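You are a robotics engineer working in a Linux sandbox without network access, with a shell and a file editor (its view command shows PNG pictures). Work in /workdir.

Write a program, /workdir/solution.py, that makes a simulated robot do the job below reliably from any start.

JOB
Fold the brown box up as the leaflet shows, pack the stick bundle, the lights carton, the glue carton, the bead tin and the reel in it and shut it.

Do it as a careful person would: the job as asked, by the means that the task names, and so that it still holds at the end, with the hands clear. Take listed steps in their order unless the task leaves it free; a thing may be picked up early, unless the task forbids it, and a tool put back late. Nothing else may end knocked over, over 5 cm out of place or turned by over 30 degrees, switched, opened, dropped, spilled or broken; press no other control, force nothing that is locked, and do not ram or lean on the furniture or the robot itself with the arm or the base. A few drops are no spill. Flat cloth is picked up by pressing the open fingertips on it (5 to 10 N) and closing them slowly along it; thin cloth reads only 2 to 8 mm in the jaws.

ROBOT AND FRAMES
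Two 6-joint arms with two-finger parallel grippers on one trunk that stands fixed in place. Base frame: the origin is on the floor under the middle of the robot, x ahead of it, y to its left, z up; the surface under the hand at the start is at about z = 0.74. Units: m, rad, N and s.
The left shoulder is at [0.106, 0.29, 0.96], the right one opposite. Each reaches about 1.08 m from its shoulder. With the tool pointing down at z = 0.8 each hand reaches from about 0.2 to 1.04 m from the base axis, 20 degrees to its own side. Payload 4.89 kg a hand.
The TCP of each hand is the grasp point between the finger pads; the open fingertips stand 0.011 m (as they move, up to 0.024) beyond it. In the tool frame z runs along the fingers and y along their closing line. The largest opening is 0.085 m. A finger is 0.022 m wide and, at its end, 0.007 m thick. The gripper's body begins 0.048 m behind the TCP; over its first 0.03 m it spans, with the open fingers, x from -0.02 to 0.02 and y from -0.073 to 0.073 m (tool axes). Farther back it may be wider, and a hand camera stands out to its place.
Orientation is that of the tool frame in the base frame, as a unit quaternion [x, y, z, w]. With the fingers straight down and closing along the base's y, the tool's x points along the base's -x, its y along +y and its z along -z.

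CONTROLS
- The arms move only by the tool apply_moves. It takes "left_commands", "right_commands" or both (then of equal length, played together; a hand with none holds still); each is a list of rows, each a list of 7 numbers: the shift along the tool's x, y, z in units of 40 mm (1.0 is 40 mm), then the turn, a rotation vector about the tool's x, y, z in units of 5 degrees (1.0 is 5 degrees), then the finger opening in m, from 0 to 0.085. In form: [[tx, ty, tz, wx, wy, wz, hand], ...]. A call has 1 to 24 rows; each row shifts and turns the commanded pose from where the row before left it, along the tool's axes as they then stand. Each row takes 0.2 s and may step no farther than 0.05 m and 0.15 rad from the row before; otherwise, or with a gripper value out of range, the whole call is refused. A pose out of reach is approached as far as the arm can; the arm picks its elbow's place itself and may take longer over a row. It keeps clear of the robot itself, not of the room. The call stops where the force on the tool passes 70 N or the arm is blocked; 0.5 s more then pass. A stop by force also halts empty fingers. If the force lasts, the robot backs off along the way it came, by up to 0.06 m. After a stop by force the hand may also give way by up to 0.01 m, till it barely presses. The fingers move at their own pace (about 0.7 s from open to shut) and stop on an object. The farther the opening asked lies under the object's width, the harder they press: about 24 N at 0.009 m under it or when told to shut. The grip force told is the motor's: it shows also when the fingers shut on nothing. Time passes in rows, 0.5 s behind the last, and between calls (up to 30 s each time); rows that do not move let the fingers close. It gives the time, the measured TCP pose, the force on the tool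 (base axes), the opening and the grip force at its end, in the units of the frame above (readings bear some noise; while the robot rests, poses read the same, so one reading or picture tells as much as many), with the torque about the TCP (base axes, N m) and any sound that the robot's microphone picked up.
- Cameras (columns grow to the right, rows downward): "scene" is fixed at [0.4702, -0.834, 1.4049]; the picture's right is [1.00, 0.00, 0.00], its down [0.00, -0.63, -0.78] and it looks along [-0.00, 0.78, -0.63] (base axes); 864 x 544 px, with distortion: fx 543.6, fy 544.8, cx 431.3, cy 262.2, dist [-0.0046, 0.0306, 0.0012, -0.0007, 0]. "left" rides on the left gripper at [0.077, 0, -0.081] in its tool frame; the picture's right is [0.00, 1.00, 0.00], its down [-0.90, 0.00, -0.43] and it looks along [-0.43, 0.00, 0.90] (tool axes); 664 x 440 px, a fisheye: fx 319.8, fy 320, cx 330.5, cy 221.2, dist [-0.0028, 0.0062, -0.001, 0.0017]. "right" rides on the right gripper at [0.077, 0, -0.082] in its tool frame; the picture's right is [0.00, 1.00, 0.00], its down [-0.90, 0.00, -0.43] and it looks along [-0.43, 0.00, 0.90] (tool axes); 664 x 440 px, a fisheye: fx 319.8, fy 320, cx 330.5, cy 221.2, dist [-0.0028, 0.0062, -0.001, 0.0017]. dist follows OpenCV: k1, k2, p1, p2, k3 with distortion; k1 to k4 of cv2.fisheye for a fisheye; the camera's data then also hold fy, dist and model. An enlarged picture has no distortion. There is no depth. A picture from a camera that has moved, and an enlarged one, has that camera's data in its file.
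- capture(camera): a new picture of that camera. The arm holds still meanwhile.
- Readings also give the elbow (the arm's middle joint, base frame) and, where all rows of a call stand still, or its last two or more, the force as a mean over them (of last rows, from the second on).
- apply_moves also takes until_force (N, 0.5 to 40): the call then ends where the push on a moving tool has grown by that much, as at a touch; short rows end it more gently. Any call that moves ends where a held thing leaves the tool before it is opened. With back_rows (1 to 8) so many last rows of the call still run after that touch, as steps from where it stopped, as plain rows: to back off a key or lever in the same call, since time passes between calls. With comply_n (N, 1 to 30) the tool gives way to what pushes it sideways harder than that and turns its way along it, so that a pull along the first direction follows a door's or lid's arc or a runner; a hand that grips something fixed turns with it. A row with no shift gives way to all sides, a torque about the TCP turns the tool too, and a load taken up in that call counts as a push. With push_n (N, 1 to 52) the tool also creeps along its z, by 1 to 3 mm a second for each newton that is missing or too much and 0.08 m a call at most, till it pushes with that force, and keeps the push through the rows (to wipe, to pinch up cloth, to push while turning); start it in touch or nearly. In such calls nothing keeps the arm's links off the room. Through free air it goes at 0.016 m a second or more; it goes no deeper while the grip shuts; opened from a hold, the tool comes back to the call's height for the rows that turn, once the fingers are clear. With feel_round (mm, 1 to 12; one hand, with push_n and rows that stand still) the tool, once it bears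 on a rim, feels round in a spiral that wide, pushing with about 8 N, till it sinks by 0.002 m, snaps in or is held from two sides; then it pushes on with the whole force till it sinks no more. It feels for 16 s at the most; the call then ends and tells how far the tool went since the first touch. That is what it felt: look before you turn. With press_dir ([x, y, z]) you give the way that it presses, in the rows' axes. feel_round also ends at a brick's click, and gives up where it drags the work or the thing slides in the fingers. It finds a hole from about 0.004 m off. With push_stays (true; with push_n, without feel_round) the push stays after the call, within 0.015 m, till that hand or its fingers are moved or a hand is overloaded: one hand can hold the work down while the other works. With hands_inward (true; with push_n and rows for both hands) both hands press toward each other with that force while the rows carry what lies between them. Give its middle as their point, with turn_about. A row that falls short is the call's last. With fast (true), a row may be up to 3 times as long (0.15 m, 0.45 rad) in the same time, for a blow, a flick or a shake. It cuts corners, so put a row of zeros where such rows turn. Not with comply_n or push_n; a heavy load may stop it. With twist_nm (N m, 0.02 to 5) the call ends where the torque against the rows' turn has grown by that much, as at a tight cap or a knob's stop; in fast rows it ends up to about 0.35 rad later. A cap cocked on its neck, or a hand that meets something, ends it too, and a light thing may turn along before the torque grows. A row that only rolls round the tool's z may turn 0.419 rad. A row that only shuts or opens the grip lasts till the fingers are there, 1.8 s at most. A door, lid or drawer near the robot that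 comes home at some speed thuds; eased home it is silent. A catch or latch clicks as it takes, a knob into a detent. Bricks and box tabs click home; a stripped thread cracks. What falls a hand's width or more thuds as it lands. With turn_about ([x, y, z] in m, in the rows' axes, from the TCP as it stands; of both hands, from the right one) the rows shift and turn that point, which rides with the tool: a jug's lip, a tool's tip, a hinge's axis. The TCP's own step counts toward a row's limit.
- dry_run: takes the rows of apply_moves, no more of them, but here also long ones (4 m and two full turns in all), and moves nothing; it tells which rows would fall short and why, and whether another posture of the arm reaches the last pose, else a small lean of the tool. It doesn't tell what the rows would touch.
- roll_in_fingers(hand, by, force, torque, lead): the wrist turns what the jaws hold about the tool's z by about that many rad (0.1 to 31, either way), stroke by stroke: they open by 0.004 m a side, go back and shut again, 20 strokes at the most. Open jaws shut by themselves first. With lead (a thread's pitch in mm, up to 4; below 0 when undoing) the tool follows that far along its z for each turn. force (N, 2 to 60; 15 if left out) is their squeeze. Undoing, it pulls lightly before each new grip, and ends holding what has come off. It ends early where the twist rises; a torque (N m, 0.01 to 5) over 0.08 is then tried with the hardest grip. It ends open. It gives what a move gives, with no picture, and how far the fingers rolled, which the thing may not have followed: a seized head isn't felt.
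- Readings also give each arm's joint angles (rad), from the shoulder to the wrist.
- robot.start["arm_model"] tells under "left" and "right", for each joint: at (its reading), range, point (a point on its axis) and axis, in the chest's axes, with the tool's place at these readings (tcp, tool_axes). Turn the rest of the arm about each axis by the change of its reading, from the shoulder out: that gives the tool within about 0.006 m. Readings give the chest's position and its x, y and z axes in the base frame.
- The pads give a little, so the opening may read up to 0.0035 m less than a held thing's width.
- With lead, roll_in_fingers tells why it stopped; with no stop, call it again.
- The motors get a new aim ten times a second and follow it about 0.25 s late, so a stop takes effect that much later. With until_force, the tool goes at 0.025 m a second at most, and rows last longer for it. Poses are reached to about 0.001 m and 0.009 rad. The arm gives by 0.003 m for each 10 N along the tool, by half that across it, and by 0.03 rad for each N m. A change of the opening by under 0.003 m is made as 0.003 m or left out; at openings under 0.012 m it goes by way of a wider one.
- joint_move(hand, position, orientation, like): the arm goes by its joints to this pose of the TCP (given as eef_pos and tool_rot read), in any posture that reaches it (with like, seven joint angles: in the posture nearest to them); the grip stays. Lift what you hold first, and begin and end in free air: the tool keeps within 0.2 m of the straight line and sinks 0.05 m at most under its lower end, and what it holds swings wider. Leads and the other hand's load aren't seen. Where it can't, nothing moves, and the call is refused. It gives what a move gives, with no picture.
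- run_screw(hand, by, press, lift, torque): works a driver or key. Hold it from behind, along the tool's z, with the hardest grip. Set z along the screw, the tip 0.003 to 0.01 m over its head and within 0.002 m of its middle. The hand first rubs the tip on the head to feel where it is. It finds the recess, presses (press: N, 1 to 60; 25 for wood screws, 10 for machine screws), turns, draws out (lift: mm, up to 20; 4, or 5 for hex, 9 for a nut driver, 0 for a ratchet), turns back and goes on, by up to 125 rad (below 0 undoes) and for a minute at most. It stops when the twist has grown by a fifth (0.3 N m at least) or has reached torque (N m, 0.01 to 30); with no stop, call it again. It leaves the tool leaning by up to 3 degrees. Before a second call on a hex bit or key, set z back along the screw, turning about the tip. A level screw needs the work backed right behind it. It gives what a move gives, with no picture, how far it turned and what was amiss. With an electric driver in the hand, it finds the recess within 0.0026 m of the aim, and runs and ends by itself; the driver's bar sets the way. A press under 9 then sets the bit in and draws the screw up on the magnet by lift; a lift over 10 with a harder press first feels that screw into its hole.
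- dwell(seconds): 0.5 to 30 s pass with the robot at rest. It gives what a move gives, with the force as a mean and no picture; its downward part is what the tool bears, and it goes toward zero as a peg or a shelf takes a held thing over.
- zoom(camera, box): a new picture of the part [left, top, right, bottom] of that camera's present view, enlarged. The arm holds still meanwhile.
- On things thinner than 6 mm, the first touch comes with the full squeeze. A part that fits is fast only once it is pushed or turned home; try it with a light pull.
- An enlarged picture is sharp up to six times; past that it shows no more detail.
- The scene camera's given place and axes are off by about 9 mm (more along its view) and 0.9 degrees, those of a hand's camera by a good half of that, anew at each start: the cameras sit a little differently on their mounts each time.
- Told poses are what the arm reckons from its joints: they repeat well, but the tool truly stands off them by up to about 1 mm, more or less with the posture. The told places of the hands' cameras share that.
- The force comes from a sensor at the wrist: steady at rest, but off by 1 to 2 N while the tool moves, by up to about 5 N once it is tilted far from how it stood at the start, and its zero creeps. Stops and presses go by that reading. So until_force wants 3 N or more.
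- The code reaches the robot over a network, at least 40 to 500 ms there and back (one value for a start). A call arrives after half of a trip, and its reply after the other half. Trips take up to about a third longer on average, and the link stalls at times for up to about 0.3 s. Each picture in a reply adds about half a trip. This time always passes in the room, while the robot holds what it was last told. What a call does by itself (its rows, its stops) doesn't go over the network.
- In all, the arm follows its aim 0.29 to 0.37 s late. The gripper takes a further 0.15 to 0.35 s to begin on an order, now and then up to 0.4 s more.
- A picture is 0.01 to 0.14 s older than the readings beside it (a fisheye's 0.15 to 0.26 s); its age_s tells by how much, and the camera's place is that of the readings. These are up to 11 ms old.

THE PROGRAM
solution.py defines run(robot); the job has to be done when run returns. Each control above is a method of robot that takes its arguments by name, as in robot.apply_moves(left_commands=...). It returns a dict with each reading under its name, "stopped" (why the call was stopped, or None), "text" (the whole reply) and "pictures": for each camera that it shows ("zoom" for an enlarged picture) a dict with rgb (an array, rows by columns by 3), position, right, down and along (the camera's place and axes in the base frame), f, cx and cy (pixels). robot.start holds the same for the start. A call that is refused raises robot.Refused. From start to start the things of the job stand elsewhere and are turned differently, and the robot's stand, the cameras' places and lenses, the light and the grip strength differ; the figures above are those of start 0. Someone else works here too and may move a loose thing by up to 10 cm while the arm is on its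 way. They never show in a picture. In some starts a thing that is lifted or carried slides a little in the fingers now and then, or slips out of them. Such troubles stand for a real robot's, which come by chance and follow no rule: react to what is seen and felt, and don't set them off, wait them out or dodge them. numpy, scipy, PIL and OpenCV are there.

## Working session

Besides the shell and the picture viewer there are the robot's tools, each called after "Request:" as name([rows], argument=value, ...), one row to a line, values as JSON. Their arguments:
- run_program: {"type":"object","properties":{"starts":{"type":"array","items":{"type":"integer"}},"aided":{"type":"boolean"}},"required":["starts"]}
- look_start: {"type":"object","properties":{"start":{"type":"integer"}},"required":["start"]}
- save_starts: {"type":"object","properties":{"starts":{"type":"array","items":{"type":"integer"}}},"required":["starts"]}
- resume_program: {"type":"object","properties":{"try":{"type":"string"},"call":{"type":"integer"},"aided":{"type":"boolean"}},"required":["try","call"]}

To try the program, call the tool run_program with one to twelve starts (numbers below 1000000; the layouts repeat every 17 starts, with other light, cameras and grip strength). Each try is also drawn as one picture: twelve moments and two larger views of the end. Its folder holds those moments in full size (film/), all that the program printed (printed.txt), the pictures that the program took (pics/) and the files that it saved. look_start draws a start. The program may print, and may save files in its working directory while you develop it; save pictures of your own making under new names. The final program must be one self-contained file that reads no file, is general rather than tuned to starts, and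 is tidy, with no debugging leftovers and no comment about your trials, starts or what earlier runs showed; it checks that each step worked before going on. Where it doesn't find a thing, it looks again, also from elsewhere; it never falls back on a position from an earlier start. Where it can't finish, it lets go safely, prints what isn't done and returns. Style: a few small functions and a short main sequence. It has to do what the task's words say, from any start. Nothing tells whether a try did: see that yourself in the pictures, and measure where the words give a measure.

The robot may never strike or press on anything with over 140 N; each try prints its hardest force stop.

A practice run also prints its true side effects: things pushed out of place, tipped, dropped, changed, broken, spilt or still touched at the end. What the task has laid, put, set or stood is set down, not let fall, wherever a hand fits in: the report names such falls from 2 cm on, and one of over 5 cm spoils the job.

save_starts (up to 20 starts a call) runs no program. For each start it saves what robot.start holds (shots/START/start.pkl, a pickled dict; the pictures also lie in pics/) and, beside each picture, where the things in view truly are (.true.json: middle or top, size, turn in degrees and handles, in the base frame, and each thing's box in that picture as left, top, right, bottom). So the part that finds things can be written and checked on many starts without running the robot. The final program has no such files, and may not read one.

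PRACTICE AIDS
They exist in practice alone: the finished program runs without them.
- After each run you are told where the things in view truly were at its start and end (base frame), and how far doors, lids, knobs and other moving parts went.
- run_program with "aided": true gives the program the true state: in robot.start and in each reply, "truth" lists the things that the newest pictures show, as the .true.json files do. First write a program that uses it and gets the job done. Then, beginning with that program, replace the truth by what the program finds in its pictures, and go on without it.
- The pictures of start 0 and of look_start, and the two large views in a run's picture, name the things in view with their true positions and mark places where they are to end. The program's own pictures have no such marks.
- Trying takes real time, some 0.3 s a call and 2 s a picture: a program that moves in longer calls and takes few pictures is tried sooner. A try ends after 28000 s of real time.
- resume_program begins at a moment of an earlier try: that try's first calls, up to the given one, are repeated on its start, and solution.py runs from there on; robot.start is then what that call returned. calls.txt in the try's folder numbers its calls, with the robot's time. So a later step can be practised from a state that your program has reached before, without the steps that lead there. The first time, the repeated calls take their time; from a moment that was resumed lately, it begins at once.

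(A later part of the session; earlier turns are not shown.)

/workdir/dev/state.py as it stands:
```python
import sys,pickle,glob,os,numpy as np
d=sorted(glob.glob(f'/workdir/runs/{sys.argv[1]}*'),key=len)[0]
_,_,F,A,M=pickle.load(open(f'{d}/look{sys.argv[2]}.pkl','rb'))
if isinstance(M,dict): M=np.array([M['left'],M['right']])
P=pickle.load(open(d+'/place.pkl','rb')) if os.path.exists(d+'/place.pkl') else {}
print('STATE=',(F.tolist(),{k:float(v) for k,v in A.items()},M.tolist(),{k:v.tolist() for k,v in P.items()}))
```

```bash
cd /workdir && ls && wc -l src/* && cat dev/build.sh && cat dev/lg.sh
```

```text
__pycache__
dev
pics
runs
shots
solution.py
src
start0
  219 src/10_motion.py
  103 src/20_view.py
  172 src/25_box.py
   58 src/30_scene.py
  159 src/35_room.py
  218 src/40_fold.py
  221 src/50_pack.py
   56 src/60_shut.py
   56 src/70_main.py
 1262 total
#!/bin/bash
# usage: build.sh [STAGES] [main] [run look#]   (dev build: drops '# final' lines; a main overrides run)
cd /workdir; (cat src/[0-8]*.py | grep -v '# final$'; cat dev/devlib.py; echo "STAGES='$1'"
[ -n "$3" ] && python3 dev/state.py $3 $4
[ -n "$2" ] && cat $2) > solution.py; python3 -m py_compile solution.py
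#!/bin/bash
# usage: lg.sh run  -- condensed logs
for d in /workdir/runs/$1*; do echo "## $(basename $d)"; python3 - $d/log.txt <<'PY'
import sys,re
L=open(sys.argv[1]).read().split('\n'); worst=[0,0,0]; step=''
for l in L:
    if l.startswith('=='): step=re.sub(r' [\d.]+ call ',' c',l[3:]); continue
    m=re.search(r'look#\d+. n=(\d+) .* err (\S+),(\S+),(\S+)',l)
    bad=any(k in l for k in ('FAILED','END','REACH','room','not seen','nudge','other#')) or l.startswith('t ') or ('STOP' in l and 'as much as' not in l and not ('front' in step and 'left the tool' in l))
    if m and 'measuring' not in step:
        e=[abs(float(x)) for x in m.groups()[1:]]; worst=[max(a,b) for a,b in zip(worst,e)]
        bad|= e[0]>3 or e[1]>3 or e[2]>1.2 or int(m.group(1))<60 or any(abs(int(a)-int(b))>7 for a,b in re.findall(r':(-?\d+)/(-?\d+)',l))
    m=re.search(r'(?:see|at|held)#.* err (\S+),(\S+),(\S+)',l)
    if m: bad|= max(abs(float(x)) for x in m.groups())>5
    m=re.search(r'^final .*\[(.*)\] (\S+)',l)
    if m: bad|= max(abs(float(x)) for x in m.group(1).split())>3.5
    if bad: print(f'[{step}]' if step else '',l.strip()[:150])
print('worst',worst)
PY
done
```

```bash
cd /workdir && cat src/10_motion.py src/20_view.py
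```

```text
from contextlib import suppress
from functools import partial

import cv2
import numpy as np
from scipy.optimize import least_squares, minimize
from scipy.spatial.transform import Rotation

HANDS = ("left", "right")
SIDES = {"left": 1, "right": -1}
DOWN = np.diag([-1.0, 1.0, -1.0])
TABLE_Z = 740.0


class Failed(Exception):
    """A step that could not be done."""


class OutOfReach(Failed):
    """A move that an arm could not follow."""


# ---------------------------------------------------------------- poses (mm, degrees)

def sin(degrees):
    return np.sin(np.radians(degrees))


def cos(degrees):
    return np.cos(np.radians(degrees))


def rot(axis, degrees):
    return Rotation.from_euler(axis, degrees, degrees=True).as_matrix()


def pose(position=(0, 0, 0), rotation=np.eye(3)):
    matrix = np.eye(4)
    matrix[:3, :3], matrix[:3, 3] = rotation, position
    return matrix


def carry(frame, points):
    return np.asarray(points, float) @ frame[:3, :3].T + frame[:3, 3]


def tip_length(opening):
    """How far the fingertips stand beyond the TCP."""
    return np.sqrt(57.15 ** 2 - (opening / 2 - 5.6) ** 2) - 32.65


def tips(frame, point, rotation, opening, at=(0, 0, 0)):
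    """Waypoint that puts `at` (tool axes, from midway between the fingertips) on a point of a frame."""
    tcp = np.asarray(point, float) - rotation @ (np.asarray(at, float) + [0, 0, tip_length(opening)])
    return frame @ pose(tcp, rotation), opening


def shifted(waypoint, by):
    return pose(by) @ waypoint[0], waypoint[1]


def unit(vector):
    return vector / np.linalg.norm(vector, axis=-1, keepdims=True)


def leaned(about_x=0.0, about_y=0.0, yaw=0.0):
    return rot("x", about_x) @ rot("y", about_y) @ rot("z", yaw) @ DOWN


def from_base(hand, point):
    return (point - (60, 420 * SIDES[hand], 0)) * (1, 1, 0)


def within_reach(hand, frame, point, yaw=0.0, opening=0.0):
    """Waypoint with the fingers down, leaning only as far as the arm needs to reach it with ease."""
    away = frame[:3, :3].T @ from_base(hand, carry(frame, point))
    distance = np.linalg.norm(away)
    lean = np.clip((distance - np.clip(distance, 330, 760)) / 266, -0.36, 0.36)
    turn = Rotation.from_rotvec(np.cross(unit(away), (0, 0, 1)) * lean).as_matrix()
    return tips(frame, point, turn @ leaned(yaw=yaw), opening)


def posture(hand, matrix):
    """For TCP poses: the wrist's distance from the arm's base axis, the arm's stretch and its last joint's angle."""
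    side = SIDES[hand]
    wrist = matrix[..., :3, 3] - 242 * matrix[..., :3, 2] - (60, 420 * side, 960)
    radius = np.hypot(wrist[..., 0], wrist[..., 1])
    heading = np.arctan2(wrist[..., 1], wrist[..., 0]) + side * np.arcsin(np.minimum(134 / radius, 1))
    across = np.stack([-np.sin(heading), np.cos(heading), 0 * heading], -1)
    axis = unit(np.cross(across, matrix[..., :3, 2]))
    stretch = np.linalg.norm(wrist + 134 * side * across + 100 * axis, axis=-1)
    twist = np.arctan2((axis * matrix[..., :3, 1]).sum(-1), (axis * matrix[..., :3, 0]).sum(-1))
    return radius, stretch, np.degrees(twist)


def eased(hand, waypoint):
    """The waypoint, shifted level if the arm would be stretched out or come too near the other one."""
    other, point = HANDS[hand == "left"], waypoint[0][:3, 3]
    far, near = posture(hand, waypoint[0])[1] - 795, 335 - posture(other, waypoint[0])[0]
    return shifted(waypoint, max(near, 0) * unit(from_base(other, point)) - max(far, 0) * unit(from_base(hand, point)))


def climb(hand, waypoint, height):
    return [eased(hand, shifted(waypoint, (0, 0, part * max(0.0, height - waypoint[0][2, 3])))) for part in (0.5, 1)]


# ---------------------------------------------------------------- the arms

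class Arms:
    """Turns lists of waypoints (TCP pose, opening) into rows and keeps the commanded poses."""

    def __init__(self, robot):
        self.robot = robot
        self.reading = robot.start
        self.aim = {h: (self.tcp(h), min(85.0, self.opening(h))) for h in HANDS}
        self.mounts = np.zeros((2, 6))
        self.travel_height = 890.0
        self.reserve = 0.0
        self.carrying = self.clicked = False

    def tcp(self, hand):
        rotation = Rotation.from_quat(self.reading[hand + "_tool_rot"]).as_matrix()
        return pose(1000 * np.array(self.reading[hand + "_eef_pos"]), rotation)

    def opening(self, hand):
        return 1000 * self.reading[hand + "_width"]

    def force(self, hand):
        return np.array(self.reading[hand + "_force"])

    def wait(self, seconds):
        self.reading = self.robot.dwell(seconds=seconds)

    def go(self, step=40.0, touch=None, **paths):
        """Move through the waypoints, `step` mm a row. With `touch` (N), tell whether a touch ended it."""
        rows = self._spread({h: p if isinstance(p, list) else [p] for h, p in paths.items()}, step)
        options = {"until_force": touch} if touch else {}
        while rows:
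            commands = {h + "_commands": self._commands(h, [r[h] for r in rows[:24]]) for h in rows[0]}
            self.reading = self.robot.apply_moves(**commands, **options)
            why = self.reading["stopped"]
            self.aim.update(rows[:24][-1])
            self.clicked |= "click" in self.reading["text"]
            if "out of reach" in self.reading["text"]:
                log("REACH", [l for l in self.reading["text"].split("\n") if "out of reach" in l])  # dev
                self.aim = {h: (self.tcp(h), self.aim[h][1]) for h in HANDS}
                raise OutOfReach("a pose was out of the arm's reach")
            if not why:
                rows = rows[24:]
                continue
            log("STOP", why[:150])  # dev
            idle = dict(self.aim)
            self.aim = {h: (self.tcp(h), self.aim[h][1]) for h in HANDS}
            if touch and "as much as was asked" in why:
                return True
            if "left the tool" not in why or self.carrying:
                raise Failed("a move was stopped: " + why)
            rows = [{**idle, **r} for r in rows[int(why.split("row ")[1].split()[0]) - 1:]]
        return False

    def _spread(self, paths, step):
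        rows, now = [], {h: self.aim[h] for h in paths}
        for k in range(max(map(len, paths.values()))):
            goal = {h: p[min(k, len(p) - 1)] for h, p in paths.items()}
            shift = {h: goal[h][0][:3, 3] - now[h][0][:3, 3] for h in paths}
            turn = {h: Rotation.from_matrix(now[h][0][:3, :3].T @ goal[h][0][:3, :3]) for h in paths}
            count = 1 + int(max(max(np.linalg.norm(shift[h]) / step, turn[h].magnitude() / 0.14) for h in paths))
            for part in np.arange(1, count + 1) / count:
                rows.append({h: (pose(now[h][0][:3, 3] + part * shift[h],
                                      now[h][0][:3, :3] @ (turn[h] ** part).as_matrix()),
                                 now[h][1] + part * (goal[h][1] - now[h][1])) for h in paths})
            now = goal
        return rows

    def _commands(self, hand, waypoints):
        commands, before = [], self.aim[hand][0]
        for matrix, opening in waypoints:
            change, before = np.linalg.inv(before) @ matrix, matrix
            turn = Rotation.from_matrix(change[:3, :3]).as_rotvec(degrees=True)
            commands.append([*map(float, change[:3, 3] / 40), *map(float, turn / 5),
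                             float(np.clip(opening, 0, 85)) / 1000])
        return commands

    def over(self, hand, waypoint, height):
        """Path that rises to a height, crosses over and comes down on a waypoint."""
        up, down = climb(hand, self.aim[hand], height), climb(hand, waypoint, height)[::-1]
        (start, opening), (goal, _) = up[-1], down[0]
        half = Rotation.from_matrix(start[:3, :3].T @ goal[:3, :3]) ** 0.5
        middle = pose((start[:3, 3] + goal[:3, 3]) / 2, start[:3, :3] @ half.as_matrix())
        if abs(posture(hand, middle)[2] - (posture(hand, start)[2] + posture(hand, goal)[2]) / 2) > 90:
            middle = middle @ pose(rotation=rot("z", 180))
        return [*up, eased(hand, (middle, opening)), *down, waypoint]

    def glide(self, **paths):
        """Moves through free air and comes to rest; the pose then measured counts as the commanded one."""
        self.go(**{h: path + path[-1:] * 2 for h, path in paths.items()})
        self.aim.update({h: (self.tcp(h), self.aim[h][1]) for h in paths})

    def travel(self, **waypoints):
        self.glide(**{h: self.over(h, w, self.travel_height) for h, w in waypoints.items()})

    def hover(self, frame, yaw=0.0, **points):
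        """Takes hands, fingers down, as near to points of a frame as the arms can get."""
        with suppress(OutOfReach):
            self.travel(**{h: eased(h, within_reach(h, frame, point, yaw)) for h, point in points.items()})

    def rise(self, hand):
        self.go(step=20, **{hand: climb(hand, self.aim[hand], self.travel_height)})

    def let_go(self):
        """Sets down what is carried, opens fingers that grip and lifts the hands clear."""
        if self.carrying:
            self.carrying = False
            self.go(touch=4, left=shifted(self.aim["left"], (0, 0, TABLE_Z + 26 - self.aim["left"][0][2, 3])))
        for hand in HANDS:
            if self.opening(hand) > self.aim[hand][1] + 2:
                self.go(**{hand: [(self.aim[hand][0], self.opening(hand) + 12)] * 3})
        for hand in HANDS:
            self.rise(hand)


# ---------------------------------------------------------------- pictures

def on_table(x, y, angle):
    return pose((x, y, TABLE_Z), rot("z", angle))


def heading(frame):
    return np.degrees(np.arctan2(frame[1, 0], frame[0, 0]))


def apart(one, other, per_degree):
    change = np.linalg.inv(one) @ other
    return np.linalg.norm(change[:3, 3]) + per_degree * abs(heading(change))


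class View:
    """A hand camera's picture and its colour classes."""

    def __init__(self, picture, hand, mounts):
        self.lens, self.row, self.mounts = picture, HANDS.index(hand), mounts
        self.told = pose(1000 * np.array(picture["position"]),
                         Rotation.from_matrix(np.transpose([picture[k] for k in ("right", "down", "along")])).as_matrix())
        self.rgb = picture["rgb"].astype(np.float32)
        self.lit = self.rgb.max(2) > 90
        red, green, blue = np.moveaxis(np.log(self.rgb + 5), 2, 0)
        cast = np.median(np.append((red - blue)[self.lit & (red - blue < 0.36)], 0.15)) - 0.15
        self.warmth, self.greenness = red - blue - 0.6 * cast, green - red + 0.27 * cast
        self.tan = self.lit * np.clip((self.warmth - 0.36) / 0.15, -1, 1)
        verdure = np.minimum(self.greenness + 0.45 * self.warmth - 0.065, 0.36 - self.warmth)
        self.green = (self.rgb.max(2) > 40) * np.clip(verdure / 0.05, -1, 1)

    def camera(self):
        mount = self.mounts[self.row]
        return self.told @ pose(mount[:3], Rotation.from_rotvec(mount[3:], degrees=True).as_matrix())

    def project(self, points):
        local, lens = carry(np.linalg.inv(self.camera()), points), self.lens
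        radius = np.hypot(local[..., 0], local[..., 1]) + 1e-9
        angle = np.arctan2(radius, local[..., 2])
        scale = angle * np.polyval([*lens["dist"][::-1], 1], np.minimum(angle, 1.5) ** 2) / radius
        return local[..., :2] * scale[..., None] * (lens["f"], lens["fy"]) + (lens["cx"], lens["cy"])

    def sample(self, layer, pixels):
        return cv2.remap(layer.astype(np.float32), pixels.astype(np.float32), None, cv2.INTER_LINEAR)

    def hull(self, points):
        """How much of each pixel the convex hull of some points covers."""
        corners = cv2.convexHull(np.rint(16 * self.project(points)).astype(np.int32))
        return cv2.fillConvexPoly(np.zeros(self.lit.shape, np.uint8), corners, 255, cv2.LINE_AA, 4) / np.float32(255)

    def plan(self, layer, frame, half, cell, height=0.0):
        """A layer as seen from straight above, on a level square round a frame; rows run along its y."""
        steps = np.arange(-(half // cell), half // cell + 1) * cell
        x, y = np.meshgrid(steps, steps)
        return self.sample(layer, self.project(carry(frame, np.dstack([x, y, np.full(x.shape, height)]))))


def snap(arms, hand):
    arms.wait(0.5)
    reply = arms.robot.capture(camera=hand)
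    note_truth(reply, hand)  # dev
    return View(reply["pictures"][hand], hand, arms.mounts)


def search(layers, points, weights, centre, span, cell, angles):
    """Where near a frame a template of weighted points agrees best with a layer of each view, and how well (1 is fully)."""
    points = np.asarray(points, float)
    rim, size = int(np.hypot(*points.T[:2]).max() // cell) + 1, 2 * (span // cell) + 1
    plans, best = {}, (-1, centre)
    for z in set(points[:, 2]):
        stack = np.array([view.plan(layer, centre, span + rim * cell, cell, z) for view, layer in layers.items()])
        plans[z] = stack.sum(0) / np.maximum((stack != 0).sum(0), 1)
    for angle in angles:
        corners = np.rint((points @ rot("z", angle).T)[:, :2] / cell).astype(int) + rim
        score = sum(w * plans[z][j:j + size, i:i + size] for (i, j), z, w in zip(corners, points[:, 2], weights))
        j, i = np.array(np.unravel_index(score.argmax(), score.shape)) - size // 2
        if score.max() / len(points) > best[0]:
            best = score.max() / len(points), centre @ pose((i * cell, j * cell, 0), rot("z", angle))
    return best[1], best[0]


def border(corners, spacing):
    """Points along a polygon's edges, and the outward normals there."""
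    corners = np.asarray(corners, float)
    edges = np.roll(corners, -1, 0) - corners
    sense = np.sign(cv2.contourArea(corners.astype(np.float32), True))
    points, normals = [], []
    for corner, edge in zip(corners, edges):
        count = int(np.ceil(np.linalg.norm(edge) / spacing))
        points += [(*(corner + edge * (k + 0.5) / count), 0) for k in range(count)]
        normals += [sense * unit(np.array([edge[1], -edge[0], 0]))] * count
    return np.array(points), np.array(normals)


def straddling(points, normals, width):
    """Template of points just inside an outline (weight 1) and just outside it (weight -1)."""
    return np.r_[points - width * normals, points + width * normals], np.repeat([1, -1], len(points))


def rectangle(left, right, low, high):
    return [(left, low), (right, low), (right, high), (left, high)]
```

```bash
cd /workdir && cat src/25_box.py src/30_scene.py
```

```text
# ---------------------------------------------------------------- the box
# Its frame lies under the middle of the base; y points to the front wall, and the lid lies toward -y.

CARD = 3.0
SIDE_X, WALL_Y, EAR_Y, WING_X = 81.3, 86.7, 83.2, 75.7
LID_Y, FLAP_Y, TUCK = -137.8, -300.8, 42.3


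def blank():
    """Each panel's parent, crease (a point on it and the way across it) and outline in the flat blank."""
    panels = {
        "base": (None, (0, -WALL_Y), (0, 1), rectangle(-SIDE_X, SIDE_X, -WALL_Y, WALL_Y)),
        "front": ("base", (0, WALL_Y), (0, 1), rectangle(-83, 83, WALL_Y, 137.6)),
        "rim": ("front", (0, 137.6), (0, 1), rectangle(-79, 79, 137.6, 144.4)),
        "inner": ("rim", (0, 144.4), (0, 1), [(79, 144.4), (76.3, 194), (-76.3, 194), (-79, 144.4)]),
        "back": (None, (0, -WALL_Y), (0, -1), rectangle(-83, 83, LID_Y, -WALL_Y)),
        "lid": ("back", (0, LID_Y), (0, -1), rectangle(-77.5, 77.5, FLAP_Y, LID_Y)),
        "flap": ("lid", (0, FLAP_Y), (0, -1), [(72, FLAP_Y), (-72, FLAP_Y), (-60, -343), (60, -343)])}
    ear = np.array([(84.5, EAR_Y), (131, EAR_Y), (130.7, 123.5), (121, 143), (84.5, 143)])
    wing = np.array([(WING_X, -143.3), (96, -154), (109, -170), (119.4, -192), (119.2, -277.8), (WING_X, -295)])
    for side in (-1, 1):
        panels["tab", side] = "inner", (0, 194), (0, 1), rectangle(side * 30, side * 62, 193, 196.8)
        panels["side", side] = "base", (side * SIDE_X, 0), (side, 0), rectangle(side * SIDE_X, side * 132.8, -84.7, 84.7)
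        panels["wing", side] = "lid", (side * WING_X, 0), (side, 0), wing * (side, 1)
        for end in (-1, 1):
            panels["ear", side, end] = ("side", side), (0, end * EAR_Y), (0, end), ear * (side, end)
    return panels


PANELS = blank()
BORDERS = {name: border(panel[3], 6) for name, panel in PANELS.items()}


def folded(frame, angles):
    """For each panel, the matrix that takes it from the flat blank to where it is."""
    places = {None: frame}
    for name, (parent, point, across, _) in PANELS.items():
        crease = np.array([*point, CARD / 2])
        turn = Rotation.from_rotvec(np.array([across[1], -across[0], 0]) * angles.get(name, 0), degrees=True).as_matrix()
        places[name] = places[parent] @ pose(crease - turn @ crease, turn)
    return places


def silhouette(view, places, names=PANELS):
    mask = np.zeros(view.lit.shape, np.uint8)
    for name in names:
        for height in (0, CARD):
            pixels = view.project(carry(places[name], BORDERS[name][0] + (0, 0, height)))
            cv2.fillPoly(mask, [np.rint(16 * pixels).astype(np.int32)], 1, shift=4)
    return cv2.morphologyEx(mask, cv2.MORPH_CLOSE, np.ones((3, 3)))


def find_edges(view, places, reach):
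    """Pairs points of the box's outline with card-to-table edges up to `reach` pixels off."""
    mask, steps = silhouette(view, places), np.arange(-reach - 3, reach + 3.1, 0.5)
    parts, pixels, ways = [], [], []
    for name, (points, normals) in BORDERS.items():
        low, high, ahead = (view.project(carry(places[name], points + shift))
                            for shift in (0, (0, 0, CARD), np.cross(normals, (0, 0, 1))))
        across = unit(ahead - low) @ [[0, 1], [-1, 0]]
        for way in (across, -across):
            upper = ((high - low) * way).sum(1) > 0
            start = np.where(upper[:, None], high, low)
            line = start[:, None] + steps[:, None] * way[:, None]
            outer = ~view.sample(mask, line[:, (steps > 1.6) & (steps < 6)]).any(1)
            warmth, lit = view.sample(view.warmth, line), view.sample(view.lit, line) > 0.5
            drop = warmth[:, 4:-8] - warmth[:, 8:-4]
            valid = lit[:, :-12] & lit[:, 12:] & (warmth[:, :-12] > 0.36) & (abs(warmth[:, 12:] - 0.16) < 0.22)
            peak = (drop * valid - 0.005 * abs(steps[6:-6])).argmax(1)[:, None]
            slope = np.maximum(-np.diff(np.take_along_axis(warmth, peak + np.arange(2, 11), 1)), 1e-6) ** 2
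            offset = steps[peak + 6] + slope @ np.arange(-1.75, 2, 0.5)[:, None] / slope.sum(1, keepdims=True)
            good = outer & (np.take_along_axis(drop * valid, peak, 1)[:, 0] > 0.18)
            parts.append((name, (points + np.outer(upper, (0, 0, CARD)))[good]))
            pixels.append((start + offset * way)[good])
            ways.append(way[good])
    return parts, np.concatenate(pixels), np.concatenate(ways)


def fit(views, frame, angles, loose=(), calibrate=False):
    """Adjusts the box's place, its loose creases and, if asked, the cameras' mounts to the edges that are seen.

    Returns the frame, the angles and the fewest outline points that lie on an edge in any of the views."""
    spread = np.r_[50, 50, 20, [4] * len(loose), [4, 4, 4, 0.4, 0.4, 0.4] * 2 * calibrate]

    def state(x):
        if calibrate:
            views[0].mounts[:] = x[-12:].reshape(2, 6)
        return frame @ pose((*x[:2], 0), rot("z", x[2])), {**angles, **{n: angles[n] + d for n, d in zip(loose, x[3:])}}

    def misses(x):
        places = folded(*state(x))
        return [((view.project(np.concatenate([carry(places[name], points) for name, points in parts])) - pixels) * ways).sum(1)
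                for view, (parts, pixels, ways) in zip(views, edges)]
    x = np.zeros(len(spread))
    for reach in (14, 6, 3):
        edges = [find_edges(view, folded(*state(x)), reach) for view in views]
        x = least_squares(lambda x: np.concatenate(misses(x) + [x / spread]), x, loss="cauchy", f_scale=reach / 4,
                          x_scale=np.minimum(spread, 3), max_nfev=12).x
    return (*state(x), min(int((abs(miss) < 1.3).sum()) for miss in misses(x)))


def align(view, frame, angles):
    """The box's place to a few millimetres, also if it has been moved some way."""
    shape = (view.plan(silhouette(view, folded(frame, angles)), frame, 520, 4) > 0.5).astype(np.uint8)
    bands = [np.argwhere(band)[::7, ::-1] * 4 - 520
             for band in (shape - cv2.erode(shape, np.ones((7, 7))), cv2.dilate(shape, np.ones((7, 7))) - shape)]
    points = np.pad(np.concatenate(bands), ((0, 0), (0, 1)))
    return search({view: view.tan}, points, np.repeat([1, -1], [len(b) for b in bands]), frame, 140, 4, range(-30, 31, 2))[0]


def crease_angle(view, frame, angles, name):
    """The angle of a crease at which the box covers most card and least table; the expected one where all are alike."""
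    def cover(angle):
        return view.tan[silhouette(view, folded(frame, {**angles, name: angle})) > 0].sum() - abs(angle - angles[name])
    return max(range(0, 111, 5), key=cover)


class Box:
    """Where the box is and how its panels stand, as the hand cameras last saw it."""

    def __init__(self, arms, place):
        self.arms, self.place = arms, place
        self.frame, self.angles = place["box"], dict.fromkeys(PANELS, 0.0)

    def view(self, hand, point, yaw=0.0):
        self.arms.hover(self.frame, yaw, **{hand: point})
        return snap(self.arms, hand)

    def measure(self, view, expected=()):
        """Measures the box anew, and the creases named with their expected angles; tells how far it had moved."""
        angles = {**self.angles, **dict(expected)}
        loose = {*expected, *(n for n in (("side", 1), ("side", -1), "base", "back") if 5 < angles[n] != 90)}
        frame, _, agreeing = fit([view], align(view, self.frame, angles), angles, loose)
        for name in expected:
            angles[name] = crease_angle(view, frame, angles, name)
        frame, angles, agreeing = fit([view], frame, angles, loose)
        note_look(self, frame, angles, agreeing)  # dev
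        if agreeing < 45:
            return None
        before, self.frame, self.angles = self.frame, frame, angles
        return apart(before, frame, 2)

    def look(self, hand, y=0.0, expected=()):
        """Measures the box from above, and from other places if the first picture is unclear."""
        low = self.arms.travel_height - TABLE_Z + 40
        for point in ((-10, y, low), (-50, y, low + 70), (30, y, low + 110)):
            moved = self.measure(self.view(hand, point), expected)
            if moved is not None:
                return moved
        raise Failed("the box could not be made out")

    def park(self, *hands):
        for hand in hands:
            self.arms.rise(hand)
        self.arms.hover(self.frame, **{h: (-20, 300 * SIDES[h], 250) for h in hands})

    def calibrate(self):
        """Finds how the cameras sit on their mounts, from pictures of the blank from far apart and turned about."""
        views = []
        for hand, side in SIDES.items():
            x, y, _ = from_base(hand, self.frame[:3, 3])
            facing = np.degrees(np.arctan2(y, x)) - heading(self.frame) + 12 * side
            views += [self.view(hand, (0, y * side - 40, z), yaw)
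                      for y, z, yaw in ((210, 230, 0), (60, 260, facing + 100), (60, 260, facing - 100), (-40, 180, 0))]
            self.park(hand)
        self.arms.mounts[:] = 0
        self.frame, _, agreeing = fit(views, align(views[-1], self.frame, self.angles), self.angles, calibrate=True)
        note_look(self, self.frame, self.angles, agreeing); log("mount", self.arms.mounts.ravel())  # dev
        if agreeing < 60:
            raise Failed("the pictures of the blank do not agree")


# ---------------------------------------------------------------- the workplace

TABLE = rectangle(-400, 400, -655, 655)
TRAY = rectangle(-95, 95, -150, 150)
LEAFLET_DRAWINGS = ((100, 43, 53, 32), (-100, 41, 37, 30), (-152, 121, 45, 27), (54, 120, 30, 26), (149, 190, 42, 17))


def locate(views, layer, template, angles, cell=8):
    """Searches the whole workplace coarsely, then finely round the best place."""
    layers = {view: getattr(view, layer) for view in views}
    frame, _ = search(layers, *template, on_table(650, -50, 0), 72 * cell, cell, angles)
    return search(layers, *template, frame, 30, 3, np.arange(-4, 4.1, 0.5))


def table_template():
    points, weights = straddling(*border(TABLE, 40), 12)
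    near = points[:, 0] < 100
    return points[near], -weights[near]


def leaflet_template():
    """Points in and around the brown drawings of the leaflet, which leans back from its foot at x = 0."""
    points, weights = [], []
    for y, z, half_width, half_height in LEAFLET_DRAWINGS:
        for size, weight in ((0.6, 1), (1.45, -1)):
            for angle in range(0, 360, 45):
                height = 10 * round((z + size * half_height * sin(angle)) / 10)
                points.append((0.577 * height, y + size * half_width * cos(angle), height))
                weights.append(weight)
    return points, weights


def blank_template():
    points, normals = (np.concatenate(parts) for parts in zip(*(border(p[3], 20) for p in PANELS.values())))
    outer = [all(cv2.pointPolygonTest(np.float32(p[3]), tuple(point[:2]), False) < 0 for p in PANELS.values())
             for point in points + 10 * normals]
    return straddling(points[outer], normals[outer], 10)


def survey(arms):
    """Finds the table, the leaflet, the tray and the flat box; looks from elsewhere if one of them stays unclear."""
    wanted = {"table": ("tan", table_template(), range(-88, 90, 2)),
              "leaflet": ("tan", leaflet_template(), range(-80, 81, 4)),
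              "tray": ("green", straddling(*border(TRAY, 25), 12), range(-90, 90, 5)),
              "box": ("tan", blank_template(), range(-80, 81, 3))}
    views = []
    for x, y in ((430, 280), (360, 200), (520, 360)):
        for tilt in (10, -30):
            arms.travel(**{h: (pose((x, y * SIDES[h], 1200), leaned(0, tilt)), 0.0) for h in HANDS})
            views += [snap(arms, h) for h in HANDS]
        found = {name: locate(views, *how) for name, how in wanted.items()}
        log({k: (F[:2, 3].round(), round(heading(F), 1), round(float(q), 2)) for k, (F, q) in found.items()})  # dev
        unclear = [name for name, (_, score) in found.items() if score < 0.35]
        if not unclear:
            return {name: frame for name, (frame, _) in found.items()}
    raise Failed("could not find the " + " or the ".join(unclear))
```

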